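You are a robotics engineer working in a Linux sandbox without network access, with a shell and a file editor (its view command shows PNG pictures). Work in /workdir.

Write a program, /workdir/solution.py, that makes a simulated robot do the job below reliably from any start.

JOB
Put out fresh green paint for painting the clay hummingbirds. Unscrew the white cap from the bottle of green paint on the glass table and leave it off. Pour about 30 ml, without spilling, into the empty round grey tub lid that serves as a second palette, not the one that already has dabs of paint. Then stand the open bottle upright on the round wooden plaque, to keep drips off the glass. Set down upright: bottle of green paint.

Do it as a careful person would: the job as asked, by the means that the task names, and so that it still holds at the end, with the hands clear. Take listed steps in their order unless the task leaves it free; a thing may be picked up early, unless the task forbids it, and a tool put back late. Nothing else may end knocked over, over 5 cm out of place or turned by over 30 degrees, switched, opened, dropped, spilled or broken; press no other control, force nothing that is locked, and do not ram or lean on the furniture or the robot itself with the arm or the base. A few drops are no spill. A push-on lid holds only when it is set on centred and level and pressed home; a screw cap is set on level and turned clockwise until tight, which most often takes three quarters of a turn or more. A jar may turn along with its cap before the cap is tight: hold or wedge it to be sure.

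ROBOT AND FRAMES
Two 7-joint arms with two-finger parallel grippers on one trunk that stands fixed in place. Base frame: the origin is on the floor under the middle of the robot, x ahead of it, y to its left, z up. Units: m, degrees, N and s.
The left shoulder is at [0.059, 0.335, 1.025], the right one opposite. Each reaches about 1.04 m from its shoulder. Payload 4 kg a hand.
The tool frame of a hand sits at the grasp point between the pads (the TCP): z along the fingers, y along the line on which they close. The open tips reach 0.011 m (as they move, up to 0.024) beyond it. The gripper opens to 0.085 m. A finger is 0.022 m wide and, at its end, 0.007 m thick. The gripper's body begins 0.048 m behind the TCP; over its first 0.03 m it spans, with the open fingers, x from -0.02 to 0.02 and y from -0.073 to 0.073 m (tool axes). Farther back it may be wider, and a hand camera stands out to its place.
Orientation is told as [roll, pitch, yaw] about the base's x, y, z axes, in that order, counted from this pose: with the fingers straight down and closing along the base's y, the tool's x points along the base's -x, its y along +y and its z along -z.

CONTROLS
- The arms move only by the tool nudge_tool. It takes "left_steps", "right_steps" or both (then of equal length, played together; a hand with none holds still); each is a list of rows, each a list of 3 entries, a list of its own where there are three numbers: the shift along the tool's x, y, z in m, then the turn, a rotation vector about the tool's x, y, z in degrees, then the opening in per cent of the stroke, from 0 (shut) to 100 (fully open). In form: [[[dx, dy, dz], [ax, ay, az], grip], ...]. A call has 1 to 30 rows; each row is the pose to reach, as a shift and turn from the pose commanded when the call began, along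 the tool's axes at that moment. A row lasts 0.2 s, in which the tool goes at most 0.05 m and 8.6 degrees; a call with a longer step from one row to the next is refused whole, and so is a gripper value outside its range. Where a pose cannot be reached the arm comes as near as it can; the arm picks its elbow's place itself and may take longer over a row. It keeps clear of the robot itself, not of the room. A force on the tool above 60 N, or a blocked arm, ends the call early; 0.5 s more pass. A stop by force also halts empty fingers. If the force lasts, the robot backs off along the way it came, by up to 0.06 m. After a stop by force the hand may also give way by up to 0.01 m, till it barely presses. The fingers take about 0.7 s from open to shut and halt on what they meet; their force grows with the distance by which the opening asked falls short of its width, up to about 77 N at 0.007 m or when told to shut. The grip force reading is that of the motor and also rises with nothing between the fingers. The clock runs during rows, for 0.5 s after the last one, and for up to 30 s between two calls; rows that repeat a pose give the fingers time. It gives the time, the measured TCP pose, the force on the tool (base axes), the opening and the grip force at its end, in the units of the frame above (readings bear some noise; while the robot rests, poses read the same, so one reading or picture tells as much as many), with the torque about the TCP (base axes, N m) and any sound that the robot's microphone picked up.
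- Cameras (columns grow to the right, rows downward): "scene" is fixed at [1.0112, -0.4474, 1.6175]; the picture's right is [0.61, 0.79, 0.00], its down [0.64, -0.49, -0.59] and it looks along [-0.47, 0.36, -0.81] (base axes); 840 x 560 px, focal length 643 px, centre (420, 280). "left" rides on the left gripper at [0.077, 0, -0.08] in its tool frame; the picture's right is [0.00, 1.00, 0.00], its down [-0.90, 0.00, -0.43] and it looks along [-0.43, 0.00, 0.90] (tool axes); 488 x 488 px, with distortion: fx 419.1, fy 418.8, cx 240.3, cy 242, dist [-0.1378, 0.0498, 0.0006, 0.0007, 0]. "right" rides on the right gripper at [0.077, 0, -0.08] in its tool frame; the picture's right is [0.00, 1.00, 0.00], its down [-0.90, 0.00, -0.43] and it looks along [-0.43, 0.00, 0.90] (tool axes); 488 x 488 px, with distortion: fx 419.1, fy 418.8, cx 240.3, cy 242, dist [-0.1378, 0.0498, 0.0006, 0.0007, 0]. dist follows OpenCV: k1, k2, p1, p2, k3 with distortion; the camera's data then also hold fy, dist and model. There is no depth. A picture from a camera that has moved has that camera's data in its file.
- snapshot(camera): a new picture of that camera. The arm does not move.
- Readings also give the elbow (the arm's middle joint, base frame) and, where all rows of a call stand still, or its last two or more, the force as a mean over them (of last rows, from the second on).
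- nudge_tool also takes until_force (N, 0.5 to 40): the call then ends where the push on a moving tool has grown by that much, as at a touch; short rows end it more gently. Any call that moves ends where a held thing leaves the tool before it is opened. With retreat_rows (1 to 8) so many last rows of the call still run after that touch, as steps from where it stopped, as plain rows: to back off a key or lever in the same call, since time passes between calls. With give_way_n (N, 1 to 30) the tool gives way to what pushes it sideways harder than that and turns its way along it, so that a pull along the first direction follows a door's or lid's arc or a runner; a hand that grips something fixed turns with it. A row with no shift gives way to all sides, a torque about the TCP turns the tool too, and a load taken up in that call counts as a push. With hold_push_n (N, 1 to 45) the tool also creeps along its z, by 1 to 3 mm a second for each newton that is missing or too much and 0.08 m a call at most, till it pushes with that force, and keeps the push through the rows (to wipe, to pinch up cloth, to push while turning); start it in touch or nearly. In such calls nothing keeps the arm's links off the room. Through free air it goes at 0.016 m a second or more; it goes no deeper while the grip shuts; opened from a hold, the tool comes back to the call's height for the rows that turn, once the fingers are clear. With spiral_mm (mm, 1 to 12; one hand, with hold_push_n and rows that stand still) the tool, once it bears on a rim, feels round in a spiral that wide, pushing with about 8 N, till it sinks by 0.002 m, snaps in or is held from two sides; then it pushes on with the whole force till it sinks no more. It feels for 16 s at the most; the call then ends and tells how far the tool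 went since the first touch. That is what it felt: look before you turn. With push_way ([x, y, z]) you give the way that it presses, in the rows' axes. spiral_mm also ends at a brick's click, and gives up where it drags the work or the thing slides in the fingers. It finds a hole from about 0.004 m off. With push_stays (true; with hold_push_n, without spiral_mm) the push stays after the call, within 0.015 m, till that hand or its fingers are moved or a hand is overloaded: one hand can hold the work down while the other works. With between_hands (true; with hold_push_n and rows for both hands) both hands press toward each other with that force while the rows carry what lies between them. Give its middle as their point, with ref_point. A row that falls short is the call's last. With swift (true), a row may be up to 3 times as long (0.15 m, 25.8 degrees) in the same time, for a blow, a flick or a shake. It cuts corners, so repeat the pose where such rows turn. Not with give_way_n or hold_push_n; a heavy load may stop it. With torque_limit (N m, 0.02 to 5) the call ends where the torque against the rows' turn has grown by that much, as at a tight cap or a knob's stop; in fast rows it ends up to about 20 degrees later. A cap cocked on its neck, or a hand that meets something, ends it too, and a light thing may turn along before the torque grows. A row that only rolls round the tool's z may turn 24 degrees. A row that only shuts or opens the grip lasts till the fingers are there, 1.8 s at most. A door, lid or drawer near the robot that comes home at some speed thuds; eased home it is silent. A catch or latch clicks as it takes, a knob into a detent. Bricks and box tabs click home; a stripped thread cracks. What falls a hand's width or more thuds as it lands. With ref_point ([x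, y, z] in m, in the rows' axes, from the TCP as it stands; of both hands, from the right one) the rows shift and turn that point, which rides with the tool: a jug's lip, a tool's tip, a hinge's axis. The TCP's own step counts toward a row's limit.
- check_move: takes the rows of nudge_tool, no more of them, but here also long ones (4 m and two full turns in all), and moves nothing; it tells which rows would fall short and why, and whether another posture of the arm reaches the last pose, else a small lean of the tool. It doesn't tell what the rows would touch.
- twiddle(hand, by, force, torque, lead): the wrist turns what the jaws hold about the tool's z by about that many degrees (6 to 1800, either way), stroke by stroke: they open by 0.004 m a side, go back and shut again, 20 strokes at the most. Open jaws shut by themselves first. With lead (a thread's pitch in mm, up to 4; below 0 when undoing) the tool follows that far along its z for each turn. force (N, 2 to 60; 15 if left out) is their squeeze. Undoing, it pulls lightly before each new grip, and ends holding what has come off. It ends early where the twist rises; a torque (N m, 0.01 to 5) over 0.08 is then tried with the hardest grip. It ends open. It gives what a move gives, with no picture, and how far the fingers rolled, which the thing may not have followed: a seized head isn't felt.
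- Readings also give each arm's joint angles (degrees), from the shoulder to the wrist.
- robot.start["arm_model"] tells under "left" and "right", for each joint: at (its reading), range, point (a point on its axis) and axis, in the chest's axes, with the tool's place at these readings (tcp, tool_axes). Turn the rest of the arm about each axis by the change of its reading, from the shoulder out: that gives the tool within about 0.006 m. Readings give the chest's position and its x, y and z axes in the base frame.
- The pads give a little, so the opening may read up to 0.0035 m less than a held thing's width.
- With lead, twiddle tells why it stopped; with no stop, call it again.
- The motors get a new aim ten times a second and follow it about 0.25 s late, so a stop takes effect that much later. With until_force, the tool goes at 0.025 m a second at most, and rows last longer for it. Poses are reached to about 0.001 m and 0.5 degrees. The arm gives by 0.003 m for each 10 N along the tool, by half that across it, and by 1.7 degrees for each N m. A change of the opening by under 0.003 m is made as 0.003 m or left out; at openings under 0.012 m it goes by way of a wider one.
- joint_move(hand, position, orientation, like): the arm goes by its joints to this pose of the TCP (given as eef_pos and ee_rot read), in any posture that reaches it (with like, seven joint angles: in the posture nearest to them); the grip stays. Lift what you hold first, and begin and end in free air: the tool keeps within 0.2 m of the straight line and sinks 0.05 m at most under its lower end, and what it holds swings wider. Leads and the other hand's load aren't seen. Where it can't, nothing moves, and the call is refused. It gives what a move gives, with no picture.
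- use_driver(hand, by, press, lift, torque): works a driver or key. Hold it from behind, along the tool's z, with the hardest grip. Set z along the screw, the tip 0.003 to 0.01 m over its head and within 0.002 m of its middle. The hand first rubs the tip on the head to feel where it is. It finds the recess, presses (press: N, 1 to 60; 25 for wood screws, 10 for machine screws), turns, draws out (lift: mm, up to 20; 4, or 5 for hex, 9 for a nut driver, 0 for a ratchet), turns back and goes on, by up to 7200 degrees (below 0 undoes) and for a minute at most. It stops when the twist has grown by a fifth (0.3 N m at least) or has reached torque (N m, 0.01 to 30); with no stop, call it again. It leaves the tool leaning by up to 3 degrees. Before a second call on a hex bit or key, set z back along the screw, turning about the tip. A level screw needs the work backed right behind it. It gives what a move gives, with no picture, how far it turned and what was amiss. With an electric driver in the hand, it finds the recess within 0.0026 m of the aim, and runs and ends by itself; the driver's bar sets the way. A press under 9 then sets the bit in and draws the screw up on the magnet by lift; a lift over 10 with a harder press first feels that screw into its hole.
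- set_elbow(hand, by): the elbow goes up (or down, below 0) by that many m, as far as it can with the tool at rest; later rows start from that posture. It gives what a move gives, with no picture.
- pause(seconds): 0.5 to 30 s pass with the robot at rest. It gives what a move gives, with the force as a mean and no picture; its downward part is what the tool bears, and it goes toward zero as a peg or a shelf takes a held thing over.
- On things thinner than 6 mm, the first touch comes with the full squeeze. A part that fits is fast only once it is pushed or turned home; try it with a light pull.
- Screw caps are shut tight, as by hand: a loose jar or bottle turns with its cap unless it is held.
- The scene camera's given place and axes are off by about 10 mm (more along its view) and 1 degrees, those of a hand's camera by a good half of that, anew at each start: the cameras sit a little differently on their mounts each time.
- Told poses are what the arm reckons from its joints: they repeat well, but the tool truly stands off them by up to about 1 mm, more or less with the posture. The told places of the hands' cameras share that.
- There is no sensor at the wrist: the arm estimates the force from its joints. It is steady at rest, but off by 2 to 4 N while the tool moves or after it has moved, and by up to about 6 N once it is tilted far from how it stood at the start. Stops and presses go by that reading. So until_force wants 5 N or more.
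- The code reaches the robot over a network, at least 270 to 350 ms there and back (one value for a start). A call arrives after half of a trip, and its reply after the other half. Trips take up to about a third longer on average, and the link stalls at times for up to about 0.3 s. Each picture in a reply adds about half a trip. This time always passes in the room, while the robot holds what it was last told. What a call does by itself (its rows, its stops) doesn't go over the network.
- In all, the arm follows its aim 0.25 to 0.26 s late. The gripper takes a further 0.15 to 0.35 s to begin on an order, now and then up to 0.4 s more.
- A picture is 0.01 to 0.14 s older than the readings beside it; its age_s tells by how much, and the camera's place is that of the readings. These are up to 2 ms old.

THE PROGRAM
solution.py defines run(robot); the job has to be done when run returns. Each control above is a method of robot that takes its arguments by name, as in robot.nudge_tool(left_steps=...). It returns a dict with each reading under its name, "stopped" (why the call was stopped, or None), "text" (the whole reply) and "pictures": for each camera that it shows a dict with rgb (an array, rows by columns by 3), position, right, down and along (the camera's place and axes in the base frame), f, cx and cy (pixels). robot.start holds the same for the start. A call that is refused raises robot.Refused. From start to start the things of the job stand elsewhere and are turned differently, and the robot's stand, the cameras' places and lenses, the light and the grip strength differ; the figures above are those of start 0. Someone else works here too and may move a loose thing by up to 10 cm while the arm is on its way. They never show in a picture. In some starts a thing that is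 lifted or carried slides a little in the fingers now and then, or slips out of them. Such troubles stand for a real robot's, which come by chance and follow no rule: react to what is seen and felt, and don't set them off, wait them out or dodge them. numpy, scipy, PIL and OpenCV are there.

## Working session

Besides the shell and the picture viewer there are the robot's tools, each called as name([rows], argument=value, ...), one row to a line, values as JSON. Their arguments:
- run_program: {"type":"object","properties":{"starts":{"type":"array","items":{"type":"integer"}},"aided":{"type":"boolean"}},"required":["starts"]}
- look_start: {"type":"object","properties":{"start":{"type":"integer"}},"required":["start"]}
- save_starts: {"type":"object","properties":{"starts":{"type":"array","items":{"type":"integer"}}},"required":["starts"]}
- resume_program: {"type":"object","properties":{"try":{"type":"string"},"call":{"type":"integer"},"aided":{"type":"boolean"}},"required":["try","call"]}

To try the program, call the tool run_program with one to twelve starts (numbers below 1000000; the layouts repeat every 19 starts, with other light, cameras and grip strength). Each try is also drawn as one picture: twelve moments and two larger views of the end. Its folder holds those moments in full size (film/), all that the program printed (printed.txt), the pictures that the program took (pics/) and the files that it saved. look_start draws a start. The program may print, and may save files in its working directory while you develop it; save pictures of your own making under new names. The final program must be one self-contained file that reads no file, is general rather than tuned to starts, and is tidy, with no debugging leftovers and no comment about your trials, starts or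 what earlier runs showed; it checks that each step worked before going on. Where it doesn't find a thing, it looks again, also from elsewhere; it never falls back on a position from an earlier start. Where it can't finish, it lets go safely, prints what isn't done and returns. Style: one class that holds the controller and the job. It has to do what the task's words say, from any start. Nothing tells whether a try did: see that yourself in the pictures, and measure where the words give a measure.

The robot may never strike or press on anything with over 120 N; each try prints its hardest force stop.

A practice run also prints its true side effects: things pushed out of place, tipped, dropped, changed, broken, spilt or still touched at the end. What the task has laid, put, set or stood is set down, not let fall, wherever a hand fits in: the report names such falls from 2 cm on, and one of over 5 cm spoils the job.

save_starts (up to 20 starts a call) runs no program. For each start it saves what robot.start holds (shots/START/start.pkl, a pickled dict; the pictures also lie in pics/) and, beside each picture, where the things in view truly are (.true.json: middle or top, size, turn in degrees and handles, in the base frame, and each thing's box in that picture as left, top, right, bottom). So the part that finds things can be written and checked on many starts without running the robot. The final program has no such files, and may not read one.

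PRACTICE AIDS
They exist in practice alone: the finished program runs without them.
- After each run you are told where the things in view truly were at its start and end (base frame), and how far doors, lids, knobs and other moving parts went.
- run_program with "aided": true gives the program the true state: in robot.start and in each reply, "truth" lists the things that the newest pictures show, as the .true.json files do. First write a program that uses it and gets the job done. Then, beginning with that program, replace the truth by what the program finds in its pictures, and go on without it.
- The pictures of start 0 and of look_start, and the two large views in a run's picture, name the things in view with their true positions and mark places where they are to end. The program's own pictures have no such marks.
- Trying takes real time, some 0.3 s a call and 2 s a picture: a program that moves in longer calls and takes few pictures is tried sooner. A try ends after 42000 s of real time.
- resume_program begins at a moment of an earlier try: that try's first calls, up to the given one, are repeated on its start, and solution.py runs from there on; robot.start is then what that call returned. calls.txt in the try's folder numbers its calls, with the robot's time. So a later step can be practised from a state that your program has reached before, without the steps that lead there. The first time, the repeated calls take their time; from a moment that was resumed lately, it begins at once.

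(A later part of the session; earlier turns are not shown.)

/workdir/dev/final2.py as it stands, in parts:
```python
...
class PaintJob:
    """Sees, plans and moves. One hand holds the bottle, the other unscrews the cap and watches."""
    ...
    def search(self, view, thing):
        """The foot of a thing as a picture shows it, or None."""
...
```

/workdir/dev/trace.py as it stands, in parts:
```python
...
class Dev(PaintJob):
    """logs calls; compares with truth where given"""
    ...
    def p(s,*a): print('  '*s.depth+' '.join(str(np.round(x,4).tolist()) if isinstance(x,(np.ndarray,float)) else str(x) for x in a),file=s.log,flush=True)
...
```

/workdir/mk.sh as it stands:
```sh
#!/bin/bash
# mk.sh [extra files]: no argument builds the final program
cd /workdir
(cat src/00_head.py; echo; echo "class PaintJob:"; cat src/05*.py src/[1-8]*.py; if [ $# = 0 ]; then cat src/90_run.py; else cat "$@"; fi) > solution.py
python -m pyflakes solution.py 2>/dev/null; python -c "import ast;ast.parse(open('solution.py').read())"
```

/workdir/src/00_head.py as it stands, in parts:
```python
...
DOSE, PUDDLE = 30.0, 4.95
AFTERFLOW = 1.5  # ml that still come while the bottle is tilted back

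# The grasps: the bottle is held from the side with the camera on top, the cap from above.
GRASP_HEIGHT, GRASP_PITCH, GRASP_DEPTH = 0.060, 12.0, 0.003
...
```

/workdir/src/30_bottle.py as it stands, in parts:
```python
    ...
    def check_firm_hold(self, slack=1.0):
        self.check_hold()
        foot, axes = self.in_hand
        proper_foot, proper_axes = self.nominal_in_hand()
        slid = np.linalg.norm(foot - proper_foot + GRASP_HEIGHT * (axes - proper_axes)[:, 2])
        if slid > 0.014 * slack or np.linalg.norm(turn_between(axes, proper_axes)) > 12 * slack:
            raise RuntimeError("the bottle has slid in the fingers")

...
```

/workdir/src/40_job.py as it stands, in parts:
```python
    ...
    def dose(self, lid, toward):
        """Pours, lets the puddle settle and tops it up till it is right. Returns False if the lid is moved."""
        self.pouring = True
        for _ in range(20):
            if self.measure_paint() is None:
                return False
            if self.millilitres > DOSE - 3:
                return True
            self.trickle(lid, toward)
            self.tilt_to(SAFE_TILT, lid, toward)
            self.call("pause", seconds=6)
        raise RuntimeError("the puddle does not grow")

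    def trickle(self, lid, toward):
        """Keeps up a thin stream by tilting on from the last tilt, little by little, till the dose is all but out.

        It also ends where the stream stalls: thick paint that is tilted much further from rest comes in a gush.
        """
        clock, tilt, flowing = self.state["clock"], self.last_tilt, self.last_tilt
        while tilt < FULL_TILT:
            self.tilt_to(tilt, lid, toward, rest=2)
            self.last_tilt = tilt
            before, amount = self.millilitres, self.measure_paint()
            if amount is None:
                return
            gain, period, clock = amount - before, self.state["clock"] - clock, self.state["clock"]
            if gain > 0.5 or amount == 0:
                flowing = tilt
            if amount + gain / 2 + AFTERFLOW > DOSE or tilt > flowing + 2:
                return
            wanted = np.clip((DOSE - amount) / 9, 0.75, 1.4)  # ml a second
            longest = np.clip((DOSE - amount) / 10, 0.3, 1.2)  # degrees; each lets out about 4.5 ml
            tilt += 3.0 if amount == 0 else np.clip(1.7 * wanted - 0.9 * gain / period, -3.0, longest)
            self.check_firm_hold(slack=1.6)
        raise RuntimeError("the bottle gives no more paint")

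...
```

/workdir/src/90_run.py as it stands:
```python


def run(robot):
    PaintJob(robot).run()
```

```bash
cd /workdir && cat > dev/pours.py <<'E'
import sys,re,glob
for pat in sys.argv[1:]:
  for d in sorted(glob.glob(f'/workdir/runs/{pat}*')):
    o=[];last=None
    for l in open(d+'/log.txt'):
        if 'FORCED' in l: o.append('|REST|')
        m=re.search(r'paint #\d+ ([\d.]+) tilt ([\d.]+) (?:ml ([\d.]+))?',l)
        if m and m.group(3):
            t=float(m.group(1))
            if float(m.group(3))>0: o.append('%s:%s'%(round(float(m.group(2)),1),m.group(3)))
    print(d.split('/')[-1],' '.join(o))
E
python dev/pours.py 026 016 017 018; grep -E "paint #|hold #" runs/026_start72/log.txt | tail -48 | cut -c1-150
```

```text
026_start100 87.0:1.6 88.2:7.3 88.9:12.4 89.6:17.4 90.5:21.4 91.2:25.5 91.2:28.6 45.0:29.9
026_start103 87.0:0.1 45.0:1.2 87.0:1.2 88.2:1.9 89.4:5.0 90.6:9.7 91.8:14.4 92.8:19.5 93.4:24.3 93.2:27.6 45.0:30.1
026_start108 90.0:5.0 90.9:16.4 89.7:23.5 88.9:26.1 89.3:26.9 89.6:27.9 89.9:28.7 45.0:31.2
026_start72 90.0:6.3 90.7:16.6 89.9:22.9 89.6:25.3 90.0:26.7 90.4:26.5 90.7:26.6 91.1:26.4 91.4:26.5 91.8:26.4 92.1:25.7 45.0:25.3 92.1:25.6 92.6:33.4 45.0:36.6
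026_start75 90.0:0.8 91.2:4.4 92.4:9.0 93.5:14.1 94.4:19.6 94.9:24.0 95.1:26.4 95.5:28.9 45.0:31.4
026_start80 87.0:0.3 45.0:2.3 87.0:2.3 88.2:5.3 89.4:9.6 90.5:14.4 91.4:18.9 92.2:23.8 92.0:27.6 45.0:29.5
026_start97 90.0:2.6 91.2:9.8 91.9:16.2 92.8:20.8 93.2:24.0 93.7:26.9 94.0:29.8 45.0:31.8
016_start57 90.0:3.0 91.2:8.4 91.8:13.8 92.5:18.3 93.3:22.3 93.4:25.3 93.7:27.2 94.4:29.8 45.0:33.0
016_start58 90.0:0.6 91.2:4.6 92.4:8.4 93.6:13.0 94.6:17.7 95.6:23.1 95.4:26.4 95.7:28.8 45.0:30.4
016_start59 87.0:2.1 88.2:7.6 88.8:12.2 89.7:16.4 90.8:20.7 91.2:25.4 91.0:28.7 45.0:30.3
016_start60 90.0:0.1 45.0:1.0 90.0:1.0 91.2:1.0 92.4:4.8 93.6:8.7 94.8:12.9 95.9:16.7 97.1:20.4 97.7:25.1 97.5:27.8 45.0:29.7
016_start61 87.0:0.2 45.0:1.9 87.0:1.9 88.2:4.1 89.4:8.6 90.6:13.6 91.6:18.9 92.3:23.2 92.4:27.0 45.0:29.9
016_start62 87.0:0.7 88.2:4.2 89.4:8.3 90.6:13.2 91.6:17.9 92.6:22.6 92.6:26.6 45.0:30.8
016_start63 90.0:1.8 91.2:7.4 91.9:13.2 92.9:17.6 93.9:22.4 94.1:25.9 94.5:28.5 45.0:30.6
016_start64 90.0:0.4 45.0:1.8 90.0:1.9 91.2:4.5 92.4:8.5 93.6:13.3 94.6:17.7 95.6:21.6 95.9:25.2 96.2:28.5 45.0:31.0
016_start65 87.0:0.7 88.2:4.9 89.4:9.9 90.3:14.7 91.3:19.3 92.0:24.1 91.9:28.0 45.0:30.6
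016_start66 90.0:1.9 91.2:8.1 92.0:12.9 93.2:17.1 94.4:22.3 94.6:27.1 45.0:30.1
016_start67 90.0:0.6 91.2:4.0 92.4:8.4 93.5:12.9 94.5:17.1 95.6:21.6 95.8:25.6 95.9:28.3 45.0:30.1
016_start68 87.0:1.6 88.2:7.4 88.8:13.2 89.4:18.0 90.2:22.2 90.6:26.2 90.6:29.0 45.0:30.5
017_start69 90.0:3.9 91.2:10.6 91.6:16.2 92.4:19.9 93.2:23.5 93.5:27.2 45.0:30.6
017_start70 87.0:0.1 45.0:1.1 87.0:1.1 88.2:2.0 89.4:5.6 90.6:9.6 91.7:14.6 92.5:19.3 93.1:23.6 93.1:26.0 93.6:29.2 45.0:31.8
017_start71 90.0:2.0 91.2:7.9 91.8:14.0 92.5:18.6 93.5:22.3 93.9:26.1 94.0:29.2 45.0:30.6
017_start72 90.0:6.5 90.7:18.1 89.9:24.7 89.4:27.2 90.1:28.6 45.0:28.3
017_start73 90.0:0.1 45.0:0.9 90.0:0.9 91.2:1.9 92.4:5.8 93.6:9.3 94.8:13.4 95.9:18.1 96.7:22.8 96.6:26.0 96.9:28.2 45.0:30.0
017_start74 87.0:1.1 88.2:3.6 89.4:7.0 90.6:11.3 91.6:16.2 92.6:20.9 92.9:25.3 93.1:28.8 45.0:30.8
017_start75 90.0:0.7 91.2:4.6 92.4:8.9 93.5:13.5 94.5:18.5 95.2:23.1 95.2:26.0 95.6:28.5 45.0:30.2
017_start76 93.0:3.8 94.2:13.4 94.1:20.1 94.2:24.1 94.6:26.6 95.3:29.0 45.0:30.6
017_start77 87.0:3.5 88.2:9.0 89.2:15.7 90.0:20.7 90.5:24.9 90.8:28.6 45.0:31.2
017_start78 87.0:1.2 88.2:5.9 89.2:11.1 90.1:16.0 91.1:20.3 91.7:25.3 91.6:28.6 45.0:31.2
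017_start79 90.0:1.3 91.2:6.4 92.0:11.5 92.7:16.4 93.7:20.3 94.5:24.6 94.7:28.3 45.0:30.3
017_start80 90.0:3.7 91.2:12.9 90.8:19.6 90.8:23.3 91.0:25.4 91.6:27.0 92.5:29.2 45.0:30.5
018_start57 90.0:3.2 91.2:9.9 91.8:15.3 92.8:19.9 93.5:24.6 93.4:27.4 45.0:30.2
018_start59 87.0:1.2 88.2:6.6 89.0:12.0 89.7:16.5 90.7:20.4 91.3:24.9 91.2:28.4 45.0:30.8
018_start60 93.0:2.1 94.2:7.9 94.9:13.5 95.6:17.7 96.6:21.2 97.2:24.6 97.5:27.3 45.0:28.7
018_start61 87.0:0.5 88.2:4.4 89.4:8.9 90.6:14.2 91.6:19.7 92.1:23.9 92.1:27.5 45.0:30.5
018_start62 87.0:0.9 88.2:4.4 89.4:8.4 90.6:13.3 91.6:18.4 92.4:23.1 92.3:26.5 92.6:29.1 45.0:31.9
018_start64 90.0:1.0 91.2:5.4 92.4:9.4 93.6:13.9 94.8:19.2 95.5:22.8 95.9:26.7 45.0:29.6
018_start66 96.0:11.9 95.6:26.7 45.0:31.1
018_start67 90.0:0.5 45.0:2.3 90.0:2.3 91.2:5.0 92.4:8.9 93.6:13.7 94.5:18.8 95.1:22.2 95.6:25.4 95.9:28.2 45.0:30.9
018_start68 87.0:3.5 88.2:10.2 88.9:16.0 89.8:20.3 90.6:26.0 45.0:28.2
018_start70 90.0:2.7 91.2:9.3 91.7:15.2 92.3:19.6 92.9:23.7 92.9:26.4 93.4:28.7 45.0:31.0
018_start73 93.0:3.0 94.2:9.5 94.5:15.0 95.2:17.8 96.4:21.4 96.9:25.8 97.0:29.5 45.0:31.6
018_start74 90.0:2.8 91.2:10.8 91.3:16.8 92.0:20.8 92.5:23.6 93.0:27.1 45.0:29.4
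    paint #28 172.7 tilt 66.0 ml 0.0 area 0.0 (0.77, 0.88)
    hold #29 172.7 op 0.0416 slid [0.6, 0.6, 4.3] lean [-0.0, -0.2, -0.0] [0.55] err [-0.9, -0.3, -1.6] tilt 66.1 66
    paint #30 175.7 tilt 69.0 ml 0.0 area 0.0 (0.78, 0.88)
    hold #31 175.7 op 0.0416 slid [-0.4, -0.1, 4.1] lean [-0.0, -0.1, -0.0] [0.55, 0.55] err [-1.7, -0.8, -1.8] tilt 69.0 69
    paint #32 178.6 tilt 72.0 ml 0.0 area 0.0 (0.82, 0.9)
    hold #33 178.6 op 0.0416 slid [-0.2, 0.1, 4.3] lean [-0.0, -0.1, -0.0] [0.55] err [-1.1, -0.8, -1.1] tilt 72.0 72
    paint #34 181.6 tilt 75.0 ml 0.0 area 0.0 (0.78, 0.87)
    hold #35 181.6 op 0.0416 slid [-0.1, -0.0, 4.3] lean [-0.0, -0.1, -0.0] [0.57] err [-1.0, -1.3, -0.8] tilt 74.9 75
    paint #36 184.5 tilt 78.0 ml 0.0 area 0.0 (0.8, 0.89)
    hold #37 184.5 op 0.0416 slid [-0.3, 0.0, 4.3] lean [-0.0, -0.1, -0.0] [0.54, 0.54, 0.53, 0.53, 0.53] err [-1.1, -0.7, -1.4] tilt 78.0 78
    paint #38 187.9 tilt 81.0 ml 0.0 area 0.0 (0.79, 0.88)
    hold #39 187.9 op 0.0416 slid [-0.4, -0.2, 4.3] lean [-0.0, -0.2, -0.0] [0.51, 0.51, 0.51, 0.5, 0.5] err [-1.0, -1.0, -0.9] tilt 81.2 81
    paint #40 191.6 tilt 84.0 ml 0.0 area 0.0 (0.78, 0.89)
    hold #41 191.6 op 0.0416 slid [-0.5, 0.3, 4.3] lean [0.0, -0.0, -0.0] [0.52, 0.54, 0.54, 0.54, 0.53] err [-1.8, -1.5, -1.8] tilt 83.9 84
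    paint #42 195.1 tilt 87.0 ml 0.0 area 0.0 (0.73, 0.84)
    hold #43 195.1 op 0.0416 slid [-0.5, 0.3, 4.3] lean [0.0, -0.1, -0.0] [0.53, 0.53, 0.52, 0.52, 0.53] err [-1.7, -1.6, -1.4] tilt 86.7 87
    paint #44 198.4 tilt 90.0 ml 6.3 area 21.5 (0.71, 0.82)
    hold #45 198.4 op 0.0416 slid [-0.8, 0.3, 4.1] lean [0.0, 0.1, -0.0] [0.56] err [-1.7, -1.0, -1.3] tilt 90.2 90
    paint #46 201.3 tilt 90.7 ml 16.6 area 46.8 (0.65, 0.81)
    hold #47 201.3 op 0.0416 slid [-0.5, -0.0, 4.6] lean [0.0, -0.7, -0.0] [0.51, 0.5, 0.34, 0.45, 0.48] err [-1.2, -1.2, -1.6] tilt 90.5 90
    paint #48 204.8 tilt 89.9 ml 22.9 area 60.6 (0.65, 0.8)
    hold #49 204.8 op 0.0416 slid [-0.8, 0.0, 4.5] lean [0.0, 0.1, -0.0] [0.58] err [-1.2, -1.5, -1.0] tilt 90.1 90
    paint #50 207.6 tilt 89.6 ml 25.3 area 65.7 (0.65, 0.8)
    hold #51 207.6 op 0.0416 slid [-0.6, -0.4, 4.2] lean [0.0, -0.2, -0.0] [0.52, 0.53, 0.52, 0.53, 0.51] err [-0.9, -0.8, -1.9] tilt 89.7 90
    paint #52 211.2 tilt 90.0 ml 26.7 area 68.5 (0.68, 0.83)
    hold #53 211.2 op 0.0416 slid [-0.6, -0.4, 4.3] lean [0.0, -0.2, -0.0] [0.53, 0.48, 0.53, 0.48, 0.49] err [-1.2, -1.8, -1.2] tilt 89.7 90
    paint #54 214.7 tilt 90.4 ml 26.5 area 68.2 (0.64, 0.81)
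    hold #55 214.7 op 0.0416 slid [-0.6, 0.6, 4.3] lean [0.0, -0.2, -0.0] [0.52, 0.53, 0.54, 0.52, 0.53] err [-1.8, -1.1, -1.0] tilt 90.4 90
    paint #56 218.2 tilt 90.7 ml 26.6 area 68.2 (0.64, 0.81)
    hold #57 218.2 op 0.0416 slid [-0.6, 0.2, 4.4] lean [0.0, -0.1, -0.0] [0.55, 0.55, 0.3, 0.55] err [-1.7, -0.8, -1.8] tilt 91.0 91
    paint #58 221.6 tilt 91.1 ml 26.4 area 68.0 (0.65, 0.81)
    hold #59 221.6 op 0.0416 slid [-0.7, -0.1, 4.4] lean [0.0, -0.2, -0.0] [0.55, 0.55, 0.55] err [-1.2, -1.2, -1.6] tilt 91.0 91
    paint #60 224.8 tilt 91.4 ml 26.5 area 68.0 (0.65, 0.81)
    hold #61 224.8 op 0.0416 slid [-0.6, -0.3, 4.4] lean [0.0, -0.1, -0.0] [0.53, 0.54, 0.53, 0.53, 0.54] err [-1.2, -1.3, -1.9] tilt 91.0 91
    paint #62 228.2 tilt 91.8 ml 26.4 area 67.9 (0.64, 0.8)
    hold #63 228.2 op 0.0416 slid [-0.5, -0.3, 4.1] lean [0.0, -0.1, -0.0] [0.47, 0.47, 0.47, 0.47, 0.48] err [-1.0, -1.8, -1.2] tilt 92.3 92
    paint #64 231.7 tilt 92.1 ml 25.7 area 66.5 (0.65, 0.82)
    paint #65 242.6 tilt 45.0 ml 25.3 area 65.6 (0.77, 0.9)
    paint #66 247.1 tilt 92.1 ml 25.6 area 66.3 (0.65, 0.82)
    hold #67 247.1 op 0.0416 slid [-1.1, -0.1, 0.1] lean [0.0, -0.8, -0.0] [0.48, 0.48, 0.3, 0.48, 0.27] err [-2.2, -1.3, -1.8] tilt 92.0 92
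    paint #68 251.2 tilt 92.6 ml 33.4 area 81.9 (0.76, 0.82)
    paint #69 262.1 tilt 45.0 ml 36.6 area 88.2 (0.79, 0.88)
    hold #70 270.5 op 0.0416 slid [-0.5, -2.2, -0.2] lean [0.0, 0.2, -0.0] [0.57] err [-1.1, 0.0, -0.2] tilt 0.9 0
    hold #71 273.3 op 0.0416 slid [-0.5, -1.6, -0.3] lean [0.0, 0.4, -0.0] [0.59] err [-1.4, -0.6, -0.6] tilt 0.5 0
    hold #72 276.2 op 0.0413 slid [-0.8, -1.5, -1.4] lean [0.0, -0.9, -0.0] [0.57] err [-1.8, -0.6, -0.3] tilt 1.6 2
    hold #73 279.2 op 0.0413 slid [-1.9, -1.5, -1.3] lean [0.0, -0.8, -0.0] [0.61] err [-1.6, -0.2, 0.1] tilt 0.0 1
    hold #74 282.0 op 0.0413 slid [-1.6, -1.4, -1.2] lean [0.0, -0.9, -0.0] [0.58] err [-1.1, -0.2, 0.6] tilt 0.1 1
    hold #76 297.6 op 0.0413 slid [-1.6, -2.0, -0.5] lean [0.0, -0.9, -0.0] [0.62] err [-0.7, 0.6, -0.4] tilt 0.1 1
```

```bash
cd /workdir && python - <<'E'
def sub(p,old,new):
    s=open(p).read(); assert s.count(old)==1,(p,old); open(p,'w').write(s.replace(old,new))
J='src/40_job.py'
sub(J,"-3.0, longest)","0.0, longest)")
sub(J,"if self.millilitres > DOSE - 3:","if self.millilitres > DOSE - SHORTFALL:")
sub('src/00_head.py','''AFTERFLOW = 1.5  # ml that still come while the bottle is tilted back
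''','''AFTERFLOW = 1.5  # ml that still come while the bottle is tilted back
SHORTFALL = 5.0  # ml that are too few to top up, as thick paint starts from rest with a gush
''')
E
./mk.sh && awk 'length>120' solution.py; sed -n '/def tilt_to/,/def stand_on_plaque/p' solution.py; ./mk.sh dev/trace.py
```

```text
    def tilt_to(self, tilt, lid, toward, rest=0):
        """Turns the bottle about its lip, which stays over the lid's middle, and rests for so many rows."""
        tilts = np.linspace(self.tilt, tilt, int(abs(tilt - self.tilt) / 4) + 2)[1:].tolist() + [tilt] * rest
        self.tilt, toward = tilt, self.within_reach(lid, toward)
        poses = [self.pour_pose(lid, toward, angle, self.in_hand) for angle in tilts]
        stopped = self.follow(self.holder, self.line(self.holder, *poses[0], 0.01, 5.0) + poses[1:])
        if stopped or not self.is_at(self.holder, *poses[-1], within=0.008):
            raise RuntimeError(f"the pouring hand does not get to its pose: {stopped or 'it is out of reach'}")

    def within_reach(self, lid, toward):
        """The way to tilt, turned as far as the arm needs it with the bottle as it now lies in the fingers."""
        planned, side = toward
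        for heading in planned + side * np.arange(30):
            poses = [self.pour_pose(lid, (heading, side), tilt, self.in_hand) for tilt in (60, 90, 120)]
            if max(self.stretch(self.holder, *pose) for pose in poses) < 0.718:
                break
        return heading, side

    def measure_paint(self):
        """The millilitres in the lid, or None if the lid has been moved."""
        view = self.look(OTHER[self.holder])
        foot = self.search(view, "lid")
        if foot is None or apart(foot, self.places["lid"]) > 0.012:
            return None
        self.millilitres = (self.puddle_area(view) / PUDDLE) ** 1.25
        return self.millilitres

    def dose(self, lid, toward):
        """Pours, lets the puddle settle and tops it up till it is right. Returns False if the lid is moved."""
        self.pouring = True
        for _ in range(20):
            if self.measure_paint() is None:
                return False
            if self.millilitres > DOSE - SHORTFALL:
                return True
            self.trickle(lid, toward)
            self.tilt_to(SAFE_TILT, lid, toward)
            self.call("pause", seconds=6)
        raise RuntimeError("the puddle does not grow")

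    def trickle(self, lid, toward):
        """Keeps up a thin stream by tilting on from the last tilt, little by little, till the dose is all but out.

        It also ends where the stream stalls: thick paint that is tilted much further from rest comes in a gush.
        """
        clock, tilt, flowing = self.state["clock"], self.last_tilt, self.last_tilt
        while tilt < FULL_TILT:
            self.tilt_to(tilt, lid, toward, rest=2)
            self.last_tilt = tilt
            before, amount = self.millilitres, self.measure_paint()
            if amount is None:
                return
            gain, period, clock = amount - before, self.state["clock"] - clock, self.state["clock"]
            if gain > 0.5 or amount == 0:
                flowing = tilt
            if amount + gain / 2 + AFTERFLOW > DOSE or tilt > flowing + 2:
                return
            wanted = np.clip((DOSE - amount) / 9, 0.75, 1.4)  # ml a second
            longest = np.clip((DOSE - amount) / 10, 0.3, 1.2)  # degrees; each lets out about 4.5 ml
            tilt += 3.0 if amount == 0 else np.clip(1.7 * wanted - 0.9 * gain / period, 0.0, longest)
            self.check_firm_hold(slack=1.6)
        raise RuntimeError("the bottle gives no more paint")

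    def stand_on_plaque(self):
```

run_program(starts=[72,108,76,80,66,77], aided=true)

```text
start 72: the program ran to its end; ended at 269 s after 133 calls; force stops 0; side effects: none; picture: runs/027_start72/film.png
truly, at the start (base frame, m): bottle of green paint middle [0.846, -0.095, 0.801], turned 171.0 degrees; spare tub lid middle [0.792, 0.241, 0.745], turned 179.0 degrees; round wooden plaque middle [0.801, -0.277, 0.746], turned -88.0 degrees; bottle cap middle [0.846, -0.095, 0.857], turned 171.0 degrees
truly, at the end (base frame, m): bottle of green paint middle [0.801, -0.274, 0.813], turned 170.0 degrees; spare tub lid middle [0.792, 0.241, 0.745], turned 179.0 degrees; round wooden plaque middle [0.801, -0.277, 0.746], turned -88.0 degrees; bottle cap middle [0.958, -0.13, 0.857], turned -100.0 degrees; bottle cap middle [0.955, -0.195, 0.857], turned -80.0 degrees; bottle of yellow paint middle [0.955, -0.195, 0.801], turned -80.0 degrees; bottle of orange paint middle [0.958, -0.13, 0.801], turned -100.0 degrees; bottle cap middle [1.012, -0.185, 0.857], turned -70.0 degrees; bottle of blue paint middle [1.012, -0.185, 0.801], turned -70.0 degrees; turntable plate middle [1.02, -0.38, 0.787], turned to -0.0 degrees (shut 0.0, open 360.0); used-up paint tub middle [0.95, -0.505, 0.755], turned 20.0 degrees; painting turntable middle [1.02, -0.38, 0.76], turned 0.0 degrees; bottle cap middle [0.669, 0.239, 0.749], turned 137.0 degrees
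truly, parts that move: turntable plate turns from 0 (shut) to 360 (open) degrees: -0 at the start, -0 to -0 on the way, -0 at the end; ink pad lid turns from 0 (shut) to 180 (open) degrees: -0 at the start, -0 to -0 on the way, -0 at the end
Done, with about 30 ml of paint in the lid.

start 108: the program ran to its end; ended at 273 s after 135 calls; force stops 0; side effects: none; picture: runs/027_start108/film.png
truly, at the start (base frame, m): bottle of green paint middle [0.829, 0.019, 0.801], turned 12.0 degrees; spare tub lid middle [0.684, 0.306, 0.745], turned -77.0 degrees; round wooden plaque middle [0.806, -0.394, 0.746], turned -127.0 degrees; bottle cap middle [0.829, 0.019, 0.857], turned 12.0 degrees; wooden stirring stick middle [0.918, 0.239, 0.814], turned 8.0 degrees
truly, at the end (base frame, m): bottle of green paint middle [0.808, -0.393, 0.813], turned -15.0 degrees; spare tub lid middle [0.684, 0.306, 0.745], turned -77.0 degrees; round wooden plaque middle [0.806, -0.394, 0.746], turned -127.0 degrees; bottle cap middle [0.908, -0.18, 0.857], turned -100.0 degrees; bottle cap middle [0.905, -0.245, 0.857], turned -80.0 degrees; bottle cap middle [0.962, -0.235, 0.857], turned -70.0 degrees; bottle of orange paint middle [0.908, -0.18, 0.801], turned -100.0 degrees; bottle of yellow paint middle [0.905, -0.245, 0.801], turned -80.0 degrees; bottle of blue paint middle [0.962, -0.235, 0.801], turned -70.0 degrees; turntable plate middle [0.97, -0.43, 0.787], turned to -0.0 degrees (shut 0.0, open 360.0); used-up paint tub middle [0.9, -0.555, 0.755], turned 20.0 degrees; painting turntable middle [0.97, -0.43, 0.76], turned 0.0 degrees
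truly, parts that move: turntable plate turns from 0 (shut) to 360 (open) degrees: -0 at the start, -0 to -0 on the way, -0 at the end; ink pad lid turns from 0 (shut) to 180 (open) degrees: -0 at the start, -0 to -0 on the way, -0 at the end
Done, with about 28 ml of paint in the lid.

start 76: the program ran to its end; ended at 298 s after 134 calls; force stops 0; side effects: none; picture: runs/027_start76/film.png
truly, at the start (base frame, m): bottle of green paint middle [0.643, 0.093, 0.801], turned -91.0 degrees; spare tub lid middle [0.668, 0.294, 0.745], turned -1.0 degrees; round wooden plaque middle [0.696, -0.409, 0.746], turned 95.0 degrees; bottle cap middle [0.643, 0.093, 0.857], turned -91.0 degrees; bottle cap middle [0.908, -0.23, 0.857], turned -100.0 degrees; bottle cap middle [0.905, -0.295, 0.857], turned -80.0 degrees
truly, at the end (base frame, m): bottle of green paint middle [0.696, -0.406, 0.813], turned -94.0 degrees; spare tub lid middle [0.668, 0.294, 0.745], turned -1.0 degrees; round wooden plaque middle [0.696, -0.409, 0.746], turned 95.0 degrees; bottle cap middle [0.908, -0.23, 0.857], turned -100.0 degrees; bottle cap middle [0.905, -0.295, 0.857], turned -80.0 degrees; bottle of orange paint middle [0.908, -0.23, 0.801], turned -100.0 degrees; bottle of yellow paint middle [0.905, -0.295, 0.801], turned -80.0 degrees; bottle cap middle [0.962, -0.285, 0.857], turned -70.0 degrees; used-up paint tub middle [0.9, -0.605, 0.755], turned 20.0 degrees; turntable plate middle [0.97, -0.48, 0.787], turned to -0.0 degrees (shut 0.0, open 360.0); bottle of blue paint middle [0.962, -0.285, 0.801], turned -70.0 degrees; painting turntable middle [0.97, -0.48, 0.76], turned 0.0 degrees
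truly, parts that move: turntable plate turns from 0 (shut) to 360 (open) degrees: -0 at the start, -0 to -0 on the way, -0 at the end; ink pad lid turns from 0 (shut) to 180 (open) degrees: -0 at the start, -0 to -0 on the way, -0 at the end
Done, with about 31 ml of paint in the lid.

start 80: the program ran to its end; ended at 270 s after 138 calls; force stops 0; side effects: none; picture: runs/027_start80/film.png
truly, at the start (base frame, m): bottle of green paint middle [0.869, 0.038, 0.801], turned -60.0 degrees; spare tub lid middle [0.756, 0.342, 0.745], turned -44.0 degrees; round wooden plaque middle [0.756, -0.266, 0.746], turned 4.0 degrees; bottle cap middle [0.869, 0.038, 0.857], turned -60.0 degrees; bottle cap middle [0.905, -0.195, 0.857], turned -80.0 degrees
truly, at the end (base frame, m): bottle of green paint middle [0.758, -0.265, 0.813], turned -86.0 degrees; spare tub lid middle [0.756, 0.342, 0.745], turned -44.0 degrees; round wooden plaque middle [0.756, -0.266, 0.746], turned 4.0 degrees; bottle cap middle [0.908, -0.13, 0.857], turned -100.0 degrees; bottle cap middle [0.905, -0.195, 0.857], turned -80.0 degrees; bottle of yellow paint middle [0.905, -0.195, 0.801], turned -80.0 degrees; bottle of orange paint middle [0.908, -0.13, 0.801], turned -100.0 degrees; bottle cap middle [0.962, -0.185, 0.857], turned -70.0 degrees; bottle of blue paint middle [0.962, -0.185, 0.801], turned -70.0 degrees; turntable plate middle [0.97, -0.38, 0.787], turned to -0.0 degrees (shut 0.0, open 360.0); painting turntable middle [0.97, -0.38, 0.76], turned 0.0 degrees; bottle cap middle [0.626, 0.241, 0.749], turned -99.0 degrees; used-up paint tub middle [0.9, -0.505, 0.755], turned 20.0 degrees
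truly, parts that move: turntable plate turns from 0 (shut) to 360 (open) degrees: -0 at the start, -0 to -0 on the way, -0 at the end; ink pad lid turns from 0 (shut) to 180 (open) degrees: -0 at the start, -0 to -0 on the way, -0 at the end
Done, with about 31 ml of paint in the lid.

start 66: the program ran to its end; ended at 262 s after 121 calls; force stops 0; side effects: none; picture: runs/027_start66/film.png
truly, at the start (base frame, m): bottle of green paint middle [0.68, 0.092, 0.801], turned -62.0 degrees; spare tub lid middle [0.789, -0.045, 0.745], turned -50.0 degrees; round wooden plaque middle [0.754, -0.239, 0.746], turned -133.0 degrees; bottle cap middle [0.68, 0.092, 0.857], turned -62.0 degrees
truly, at the end (base frame, m): bottle of green paint middle [0.755, -0.239, 0.813], turned -89.0 degrees; spare tub lid middle [0.789, -0.045, 0.745], turned -50.0 degrees; round wooden plaque middle [0.754, -0.239, 0.746], turned -133.0 degrees; bottle cap middle [0.908, -0.23, 0.857], turned -100.0 degrees; bottle cap middle [0.905, -0.295, 0.857], turned -80.0 degrees; bottle of orange paint middle [0.908, -0.23, 0.801], turned -100.0 degrees; bottle of yellow paint middle [0.905, -0.295, 0.801], turned -80.0 degrees; bottle cap middle [0.962, -0.285, 0.857], turned -70.0 degrees; bottle of blue paint middle [0.962, -0.285, 0.801], turned -70.0 degrees; bottle cap middle [0.628, 0.21, 0.749], turned -105.0 degrees; wooden stirring stick middle [0.918, 0.189, 0.814], turned 8.0 degrees; brush jar middle [0.93, 0.18, 0.797], turned 0.0 degrees; bare clay hummingbird middle [1.023, 0.08, 0.764], turned -160.0 degrees; turntable plate middle [0.97, -0.48, 0.787], turned to -0.0 degrees (shut 0.0, open 360.0)
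truly, parts that move: turntable plate turns from 0 (shut) to 360 (open) degrees: -0 at the start, -0 to -0 on the way, -0 at the end
Done, with about 31 ml of paint in the lid.

start 77: the program ran to its end; ended at 273 s after 133 calls; force stops 0; side effects: none; picture: runs/027_start77/film.png
truly, at the start (base frame, m): bottle of green paint middle [0.731, -0.215, 0.801], turned -50.0 degrees; spare tub lid middle [0.902, 0.04, 0.745], turned -168.0 degrees; round wooden plaque middle [0.742, -0.367, 0.746], turned 3.0 degrees; bottle cap middle [0.731, -0.215, 0.857], turned -50.0 degrees
truly, at the end (base frame, m): bottle of green paint middle [0.738, -0.366, 0.813], turned -28.0 degrees; spare tub lid middle [0.902, 0.04, 0.745], turned -168.0 degrees; round wooden plaque middle [0.742, -0.367, 0.746], turned 3.0 degrees; bottle cap middle [0.955, -0.295, 0.857], turned -80.0 degrees; bottle cap middle [0.958, -0.23, 0.857], turned -100.0 degrees; bottle of yellow paint middle [0.955, -0.295, 0.801], turned -80.0 degrees; bottle of orange paint middle [0.958, -0.23, 0.801], turned -100.0 degrees; bottle cap middle [1.012, -0.285, 0.857], turned -70.0 degrees; bottle of blue paint middle [1.012, -0.285, 0.801], turned -70.0 degrees; turntable plate middle [1.02, -0.48, 0.787], turned to -0.0 degrees (shut 0.0, open 360.0); used-up paint tub middle [0.95, -0.605, 0.755], turned 20.0 degrees; painting turntable middle [1.02, -0.48, 0.76], turned 0.0 degrees
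truly, parts that move: turntable plate turns from 0 (shut) to 360 (open) degrees: -0 at the start, -0 to -0 on the way, -0 at the end; ink pad lid turns from 0 (shut) to 180 (open) degrees: -0 at the start, -0 to -0 on the way, -0 at the end
Done, with about 29 ml of paint in the lid.
```

```bash
cd /workdir && cp dev/final2.py solution.py; python dev/pours.py 027
```

```text
027_start108 87.0:2.4 88.2:8.0 89.0:13.2 89.7:17.6 90.7:22.4 90.7:26.6 45.0:28.4
027_start66 90.0:1.2 91.2:7.6 92.0:13.1 93.0:16.9 94.2:21.5 94.6:25.7 94.8:29.1 45.0:30.7
027_start72 87.0:1.9 88.2:8.8 88.7:14.0 89.7:18.4 90.7:23.1 90.7:27.4 45.0:30.4
027_start76 90.0:0.5 45.0:3.0 90.0:3.0 91.2:5.9 92.4:10.4 93.6:15.2 94.8:20.4 95.3:24.6 95.5:28.3 45.0:30.5
027_start77 87.0:1.6 88.2:8.3 88.9:14.6 89.6:19.5 90.3:23.1 90.6:26.9 45.0:29.4
027_start80 87.0:0.8 88.2:4.7 89.4:9.7 90.3:14.6 91.2:18.3 92.3:23.1 92.3:27.3 45.0:30.5
```

```bash
cd /workdir && cat > dev/fast.py <<'E'

# practice only: shifts the coarse tilt steps so that the first flow is fast
_dose=Dev.dose
def _d(s,*a):
    if not s.pouring: s.last_tilt=62.3
    return _dose(s,*a)
Dev.dose=_d
E
cat > dev/interrupt.py <<'E'

# practice only: one setback in the middle of the pour
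def _cf(s,slack=1.0):
    PaintJob.check_firm_hold(s,slack)
    if slack>1 and s.millilitres>12 and not getattr(s,'broke',False):
        s.broke=True; s.p('FORCED'); raise RuntimeError('forced interruption')
Dev.check_firm_hold=_cf
E
./mk.sh dev/trace.py dev/fast.py
```

```text
(no output)
```

run_program(starts=[72,108,76,80], aided=true)

```text
start 72: the program ran to its end; ended at 335 s after 173 calls; force stops 0; side effects: none; picture: runs/028_start72/film.png
truly, at the start (base frame, m): bottle of green paint middle [0.846, -0.095, 0.801], turned 171.0 degrees; spare tub lid middle [0.792, 0.241, 0.745], turned 179.0 degrees; round wooden plaque middle [0.801, -0.277, 0.746], turned -88.0 degrees; bottle cap middle [0.846, -0.095, 0.857], turned 171.0 degrees
truly, at the end (base frame, m): bottle of green paint middle [0.801, -0.275, 0.813], turned 170.0 degrees; spare tub lid middle [0.792, 0.241, 0.745], turned 179.0 degrees; round wooden plaque middle [0.801, -0.277, 0.746], turned -88.0 degrees; bottle cap middle [0.958, -0.13, 0.857], turned -100.0 degrees; bottle cap middle [0.955, -0.195, 0.857], turned -80.0 degrees; bottle of yellow paint middle [0.955, -0.195, 0.801], turned -80.0 degrees; bottle of orange paint middle [0.958, -0.13, 0.801], turned -100.0 degrees; bottle cap middle [1.012, -0.185, 0.857], turned -70.0 degrees; bottle of blue paint middle [1.012, -0.185, 0.801], turned -70.0 degrees; turntable plate middle [1.02, -0.38, 0.787], turned to -0.0 degrees (shut 0.0, open 360.0); used-up paint tub middle [0.95, -0.505, 0.755], turned 20.0 degrees; painting turntable middle [1.02, -0.38, 0.76], turned 0.0 degrees; bottle cap middle [0.666, 0.247, 0.749], turned 152.0 degrees
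truly, parts that move: turntable plate turns from 0 (shut) to 360 (open) degrees: -0 at the start, -0 to -0 on the way, -0 at the end; ink pad lid turns from 0 (shut) to 180 (open) degrees: -0 at the start, -0 to -0 on the way, -0 at the end
Setback in standing the bottle on the plaque: the bottle has slid in the fingers.
Done, with about 29 ml of paint in the lid.

start 108: the program ran to its end; ended at 270 s after 138 calls; force stops 0; side effects: none; picture: runs/028_start108/film.png
truly, at the start (base frame, m): bottle of green paint middle [0.829, 0.019, 0.801], turned 12.0 degrees; spare tub lid middle [0.684, 0.306, 0.745], turned -77.0 degrees; round wooden plaque middle [0.806, -0.394, 0.746], turned -127.0 degrees; bottle cap middle [0.829, 0.019, 0.857], turned 12.0 degrees; wooden stirring stick middle [0.918, 0.239, 0.814], turned 8.0 degrees
truly, at the end (base frame, m): bottle of green paint middle [0.807, -0.395, 0.813], turned -15.0 degrees; spare tub lid middle [0.684, 0.306, 0.745], turned -77.0 degrees; round wooden plaque middle [0.806, -0.394, 0.746], turned -127.0 degrees; bottle cap middle [0.908, -0.18, 0.857], turned -100.0 degrees; bottle cap middle [0.905, -0.245, 0.857], turned -80.0 degrees; bottle cap middle [0.962, -0.235, 0.857], turned -70.0 degrees; bottle of orange paint middle [0.908, -0.18, 0.801], turned -100.0 degrees; bottle of yellow paint middle [0.905, -0.245, 0.801], turned -80.0 degrees; bottle of blue paint middle [0.962, -0.235, 0.801], turned -70.0 degrees; turntable plate middle [0.97, -0.43, 0.787], turned to -0.0 degrees (shut 0.0, open 360.0); used-up paint tub middle [0.9, -0.555, 0.755], turned 20.0 degrees; painting turntable middle [0.97, -0.43, 0.76], turned 0.0 degrees
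truly, parts that move: turntable plate turns from 0 (shut) to 360 (open) degrees: -0 at the start, -0 to -0 on the way, -0 at the end; ink pad lid turns from 0 (shut) to 180 (open) degrees: -0 at the start, -0 to -0 on the way, -0 at the end
Done, with about 30 ml of paint in the lid.

start 76: the program ran to its end; ended at 289 s after 134 calls; force stops 0; side effects: none; picture: runs/028_start76/film.png
truly, at the start (base frame, m): bottle of green paint middle [0.643, 0.093, 0.801], turned -91.0 degrees; spare tub lid middle [0.668, 0.294, 0.745], turned -1.0 degrees; round wooden plaque middle [0.696, -0.409, 0.746], turned 95.0 degrees; bottle cap middle [0.643, 0.093, 0.857], turned -91.0 degrees; bottle cap middle [0.908, -0.23, 0.857], turned -100.0 degrees; bottle cap middle [0.905, -0.295, 0.857], turned -80.0 degrees
truly, at the end (base frame, m): bottle of green paint middle [0.696, -0.407, 0.813], turned -98.0 degrees; spare tub lid middle [0.668, 0.294, 0.745], turned -1.0 degrees; round wooden plaque middle [0.696, -0.409, 0.746], turned 95.0 degrees; bottle cap middle [0.908, -0.23, 0.857], turned -100.0 degrees; bottle cap middle [0.905, -0.295, 0.857], turned -80.0 degrees; bottle of orange paint middle [0.908, -0.23, 0.801], turned -100.0 degrees; bottle of yellow paint middle [0.905, -0.295, 0.801], turned -80.0 degrees; bottle cap middle [0.962, -0.285, 0.857], turned -70.0 degrees; used-up paint tub middle [0.9, -0.605, 0.755], turned 20.0 degrees; turntable plate middle [0.97, -0.48, 0.787], turned to -0.0 degrees (shut 0.0, open 360.0); bottle of blue paint middle [0.962, -0.285, 0.801], turned -70.0 degrees; painting turntable middle [0.97, -0.48, 0.76], turned 0.0 degrees
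truly, parts that move: turntable plate turns from 0 (shut) to 360 (open) degrees: -0 at the start, -0 to -0 on the way, -0 at the end; ink pad lid turns from 0 (shut) to 180 (open) degrees: -0 at the start, -0 to -0 on the way, -0 at the end
Done, with about 29 ml of paint in the lid.

start 80: the program ran to its end; ended at 285 s after 144 calls; force stops 0; side effects: none; picture: runs/028_start80/film.png
truly, at the start (base frame, m): bottle of green paint middle [0.869, 0.038, 0.801], turned -60.0 degrees; spare tub lid middle [0.756, 0.342, 0.745], turned -44.0 degrees; round wooden plaque middle [0.756, -0.266, 0.746], turned 4.0 degrees; bottle cap middle [0.869, 0.038, 0.857], turned -60.0 degrees; bottle cap middle [0.905, -0.195, 0.857], turned -80.0 degrees
truly, at the end (base frame, m): bottle of green paint middle [0.757, -0.266, 0.813], turned -86.0 degrees; spare tub lid middle [0.756, 0.342, 0.745], turned -44.0 degrees; round wooden plaque middle [0.756, -0.266, 0.746], turned 4.0 degrees; bottle cap middle [0.908, -0.13, 0.857], turned -100.0 degrees; bottle cap middle [0.905, -0.195, 0.857], turned -80.0 degrees; bottle of yellow paint middle [0.905, -0.195, 0.801], turned -80.0 degrees; bottle of orange paint middle [0.908, -0.13, 0.801], turned -100.0 degrees; bottle cap middle [0.962, -0.185, 0.857], turned -70.0 degrees; bottle of blue paint middle [0.962, -0.185, 0.801], turned -70.0 degrees; turntable plate middle [0.97, -0.38, 0.787], turned to -0.0 degrees (shut 0.0, open 360.0); painting turntable middle [0.97, -0.38, 0.76], turned 0.0 degrees; bottle cap middle [0.627, 0.241, 0.749], turned -99.0 degrees; used-up paint tub middle [0.9, -0.505, 0.755], turned 20.0 degrees
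truly, parts that move: turntable plate turns from 0 (shut) to 360 (open) degrees: -0 at the start, -0 to -0 on the way, -0 at the end; ink pad lid turns from 0 (shut) to 180 (open) degrees: -0 at the start, -0 to -0 on the way, -0 at the end
Done, with about 29 ml of paint in the lid.
```

```bash
cd /workdir && ./mk.sh dev/trace.py dev/interrupt.py; python dev/pours.py 028
```

```text
028_start108 86.3:0.9 87.5:5.5 88.4:10.2 89.4:14.8 90.4:19.5 90.9:24.5 90.9:28.2 45.0:29.8
028_start72 86.3:0.7 87.5:5.9 88.5:11.3 89.5:16.7 90.5:22.4 90.6:26.8 45.0:28.9
028_start76 89.3:0.2 45.0:1.9 89.3:1.9 90.5:4.2 91.7:8.1 92.9:12.4 94.1:17.6 95.2:22.5 95.4:27.0 45.0:28.7
028_start80 86.3:0.1 45.0:1.6 86.3:1.6 87.5:3.6 88.7:7.2 89.9:11.6 91.0:16.5 91.9:21.0 92.2:25.9 92.2:28.3 45.0:29.5
```

run_program(starts=[103,97,75,77], aided=true)

```text
start 103: the program ran to its end; ended at 358 s after 175 calls; force stops 0; side effects: none; picture: runs/029_start103/film.png
truly, at the start (base frame, m): bottle of green paint middle [0.729, -0.008, 0.801], turned -114.0 degrees; spare tub lid middle [0.78, 0.309, 0.745], turned -56.0 degrees; round wooden plaque middle [0.803, -0.107, 0.746], turned 175.0 degrees; bottle cap middle [0.729, -0.008, 0.857], turned -114.0 degrees; bottle cap middle [0.905, -0.245, 0.857], turned -80.0 degrees
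truly, at the end (base frame, m): bottle of green paint middle [0.801, -0.105, 0.813], turned -123.0 degrees; spare tub lid middle [0.78, 0.309, 0.745], turned -56.0 degrees; round wooden plaque middle [0.803, -0.107, 0.746], turned 175.0 degrees; bottle cap middle [0.908, -0.18, 0.857], turned -100.0 degrees; bottle cap middle [0.905, -0.245, 0.857], turned -80.0 degrees; bottle of orange paint middle [0.908, -0.18, 0.801], turned -100.0 degrees; bottle of yellow paint middle [0.905, -0.245, 0.801], turned -80.0 degrees; bottle cap middle [0.962, -0.235, 0.857], turned -70.0 degrees; bottle cap middle [0.629, 0.18, 0.749], turned -167.0 degrees; wooden stirring stick middle [0.918, 0.239, 0.814], turned 8.0 degrees; brush jar middle [0.93, 0.23, 0.797], turned 0.0 degrees; bottle of blue paint middle [0.962, -0.235, 0.801], turned -70.0 degrees; bare clay hummingbird middle [1.023, 0.13, 0.764], turned -160.0 degrees; pot lid middle [0.925, 0.38, 0.787], turned -90.0 degrees; pot of red paint middle [0.925, 0.38, 0.765], turned -90.0 degrees; turntable plate middle [0.97, -0.43, 0.787], turned to -0.0 degrees (shut 0.0, open 360.0)
truly, parts that move: turntable plate turns from 0 (shut) to 360 (open) degrees: -0 at the start, -0 to -0 on the way, -0 at the end
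Setback in pouring the paint (about 0 ml are in the lid): forced interruption.
Done, with about 30 ml of paint in the lid.

start 97: the program ran to its end; ended at 358 s after 172 calls; force stops 0; side effects: none; picture: runs/029_start97/film.png
truly, at the start (base frame, m): bottle of green paint middle [0.691, -0.131, 0.801], turned 73.0 degrees; spare tub lid middle [0.797, 0.203, 0.745], turned -165.0 degrees; round wooden plaque middle [0.794, -0.351, 0.746], turned 90.0 degrees; bottle cap middle [0.691, -0.131, 0.857], turned 73.0 degrees
truly, at the end (base frame, m): bottle of green paint middle [0.795, -0.35, 0.813], turned 74.0 degrees; spare tub lid middle [0.797, 0.203, 0.745], turned -165.0 degrees; round wooden plaque middle [0.794, -0.351, 0.746], turned 90.0 degrees; bottle cap middle [0.958, -0.18, 0.857], turned -100.0 degrees; bottle cap middle [0.955, -0.245, 0.857], turned -80.0 degrees; bottle of orange paint middle [0.958, -0.18, 0.801], turned -100.0 degrees; bottle of yellow paint middle [0.955, -0.245, 0.801], turned -80.0 degrees; bottle cap middle [1.012, -0.235, 0.857], turned -70.0 degrees; bottle of blue paint middle [1.012, -0.235, 0.801], turned -70.0 degrees; turntable plate middle [1.02, -0.43, 0.787], turned to -0.0 degrees (shut 0.0, open 360.0); used-up paint tub middle [0.95, -0.555, 0.755], turned 20.0 degrees; painting turntable middle [1.02, -0.43, 0.76], turned 0.0 degrees
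truly, parts that move: turntable plate turns from 0 (shut) to 360 (open) degrees: -0 at the start, -0 to -0 on the way, -0 at the end; ink pad lid turns from 0 (shut) to 180 (open) degrees: -0 at the start, -0 to -0 on the way, -0 at the end
Setback in pouring the paint (about 0 ml are in the lid): forced interruption.
Done, with about 29 ml of paint in the lid.

start 75: the program ran to its end; ended at 342 s after 169 calls; force stops 0; side effects: none; picture: runs/029_start75/film.png
truly, at the start (base frame, m): bottle of green paint middle [0.675, 0.122, 0.801], turned 82.0 degrees; spare tub lid middle [0.765, 0.289, 0.745], turned 8.0 degrees; round wooden plaque middle [0.656, -0.345, 0.746], turned 48.0 degrees; bottle cap middle [0.675, 0.122, 0.857], turned 82.0 degrees
truly, at the end (base frame, m): bottle of green paint middle [0.654, -0.344, 0.813], turned 80.0 degrees; spare tub lid middle [0.765, 0.289, 0.745], turned 8.0 degrees; round wooden plaque middle [0.656, -0.345, 0.746], turned 48.0 degrees; bottle cap middle [0.905, -0.245, 0.857], turned -80.0 degrees; bottle of yellow paint middle [0.905, -0.245, 0.801], turned -80.0 degrees; bottle cap middle [0.908, -0.18, 0.857], turned -100.0 degrees; used-up paint tub middle [0.9, -0.555, 0.755], turned 20.0 degrees; bottle cap middle [0.962, -0.235, 0.857], turned -70.0 degrees; bottle of orange paint middle [0.908, -0.18, 0.801], turned -100.0 degrees; turntable plate middle [0.97, -0.43, 0.787], turned to -0.0 degrees (shut 0.0, open 360.0); painting turntable middle [0.97, -0.43, 0.76], turned 0.0 degrees; bottle of blue paint middle [0.962, -0.235, 0.801], turned -70.0 degrees
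truly, parts that move: turntable plate turns from 0 (shut) to 360 (open) degrees: -0 at the start, -0 to -0 on the way, -0 at the end
Setback in pouring the paint (about 0 ml are in the lid): forced interruption.
Done, with about 32 ml of paint in the lid.

start 77: the program ran to its end; ended at 501 s after 243 calls; force stops 0; side effects: paint green was dropped, not set down; picture: runs/029_start77/film.png
truly, at the start (base frame, m): bottle of green paint middle [0.731, -0.215, 0.801], turned -50.0 degrees; spare tub lid middle [0.902, 0.04, 0.745], turned -168.0 degrees; round wooden plaque middle [0.742, -0.367, 0.746], turned 3.0 degrees; bottle cap middle [0.731, -0.215, 0.857], turned -50.0 degrees
truly, at the end (base frame, m): bottle of green paint middle [0.572, 0.06, 0.062], turned -11.0 degrees; spare tub lid middle [0.902, 0.04, 0.745], turned -168.0 degrees; round wooden plaque middle [0.742, -0.367, 0.746], turned 3.0 degrees; bottle cap middle [0.958, -0.23, 0.857], turned -100.0 degrees; bottle cap middle [0.955, -0.295, 0.857], turned -80.0 degrees; wooden stirring stick middle [0.968, 0.189, 0.814], turned 8.0 degrees; bottle of orange paint middle [0.958, -0.23, 0.801], turned -100.0 degrees; bottle cap middle [1.012, -0.285, 0.857], turned -70.0 degrees; bottle of yellow paint middle [0.955, -0.295, 0.801], turned -80.0 degrees; brush jar middle [0.98, 0.18, 0.797], turned 0.0 degrees; pot lid middle [0.975, 0.33, 0.787], turned -90.0 degrees; bottle of blue paint middle [1.012, -0.285, 0.801], turned -70.0 degrees; pot of red paint middle [0.975, 0.33, 0.765], turned -90.0 degrees
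truly, parts that move: turntable plate turns from 0 (shut) to 360 (open) degrees: -0 at the start, -0 to -0 on the way, -0 at the end
Setback in taking the cap off: the cap is not seen from above.
Setback in taking the cap off: the bottle is not found.
Setback in finding the things: the bottle is not found.
Setback in finding the things: the bottle is not found.
Setback in finding the things: the bottle is not found.
Setback in finding the things: the bottle is not found.
Setback in finding the things: the bottle is not found.
Setback in finding the things: the bottle is not found.
Setback in finding the things: the bottle is not found.
Setback in finding the things: the bottle is not found.
Not done: finding the things; taking the cap off; pouring the paint (about 0 ml are in the lid); standing the bottle on the plaque.
```

```bash
cd /workdir && cp dev/final2.py solution.py; python dev/pours.py 029
```

```text
029_start103 90.0:3.1 91.2:10.3 91.8:16.1 |REST| 45.0:20.4 91.8:20.6 92.7:22.1 93.5:24.7 94.0:28.1 45.0:29.7
029_start75 93.0:3.4 94.2:12.4 |REST| 45.0:17.3 94.2:17.4 95.4:21.5 95.8:26.0 95.8:28.9 45.0:31.7
029_start77 
029_start97 90.0:3.3 91.2:9.8 92.0:15.0 |REST| 45.0:18.7 92.0:18.9 93.2:20.5 94.1:25.8 45.0:29.2
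```

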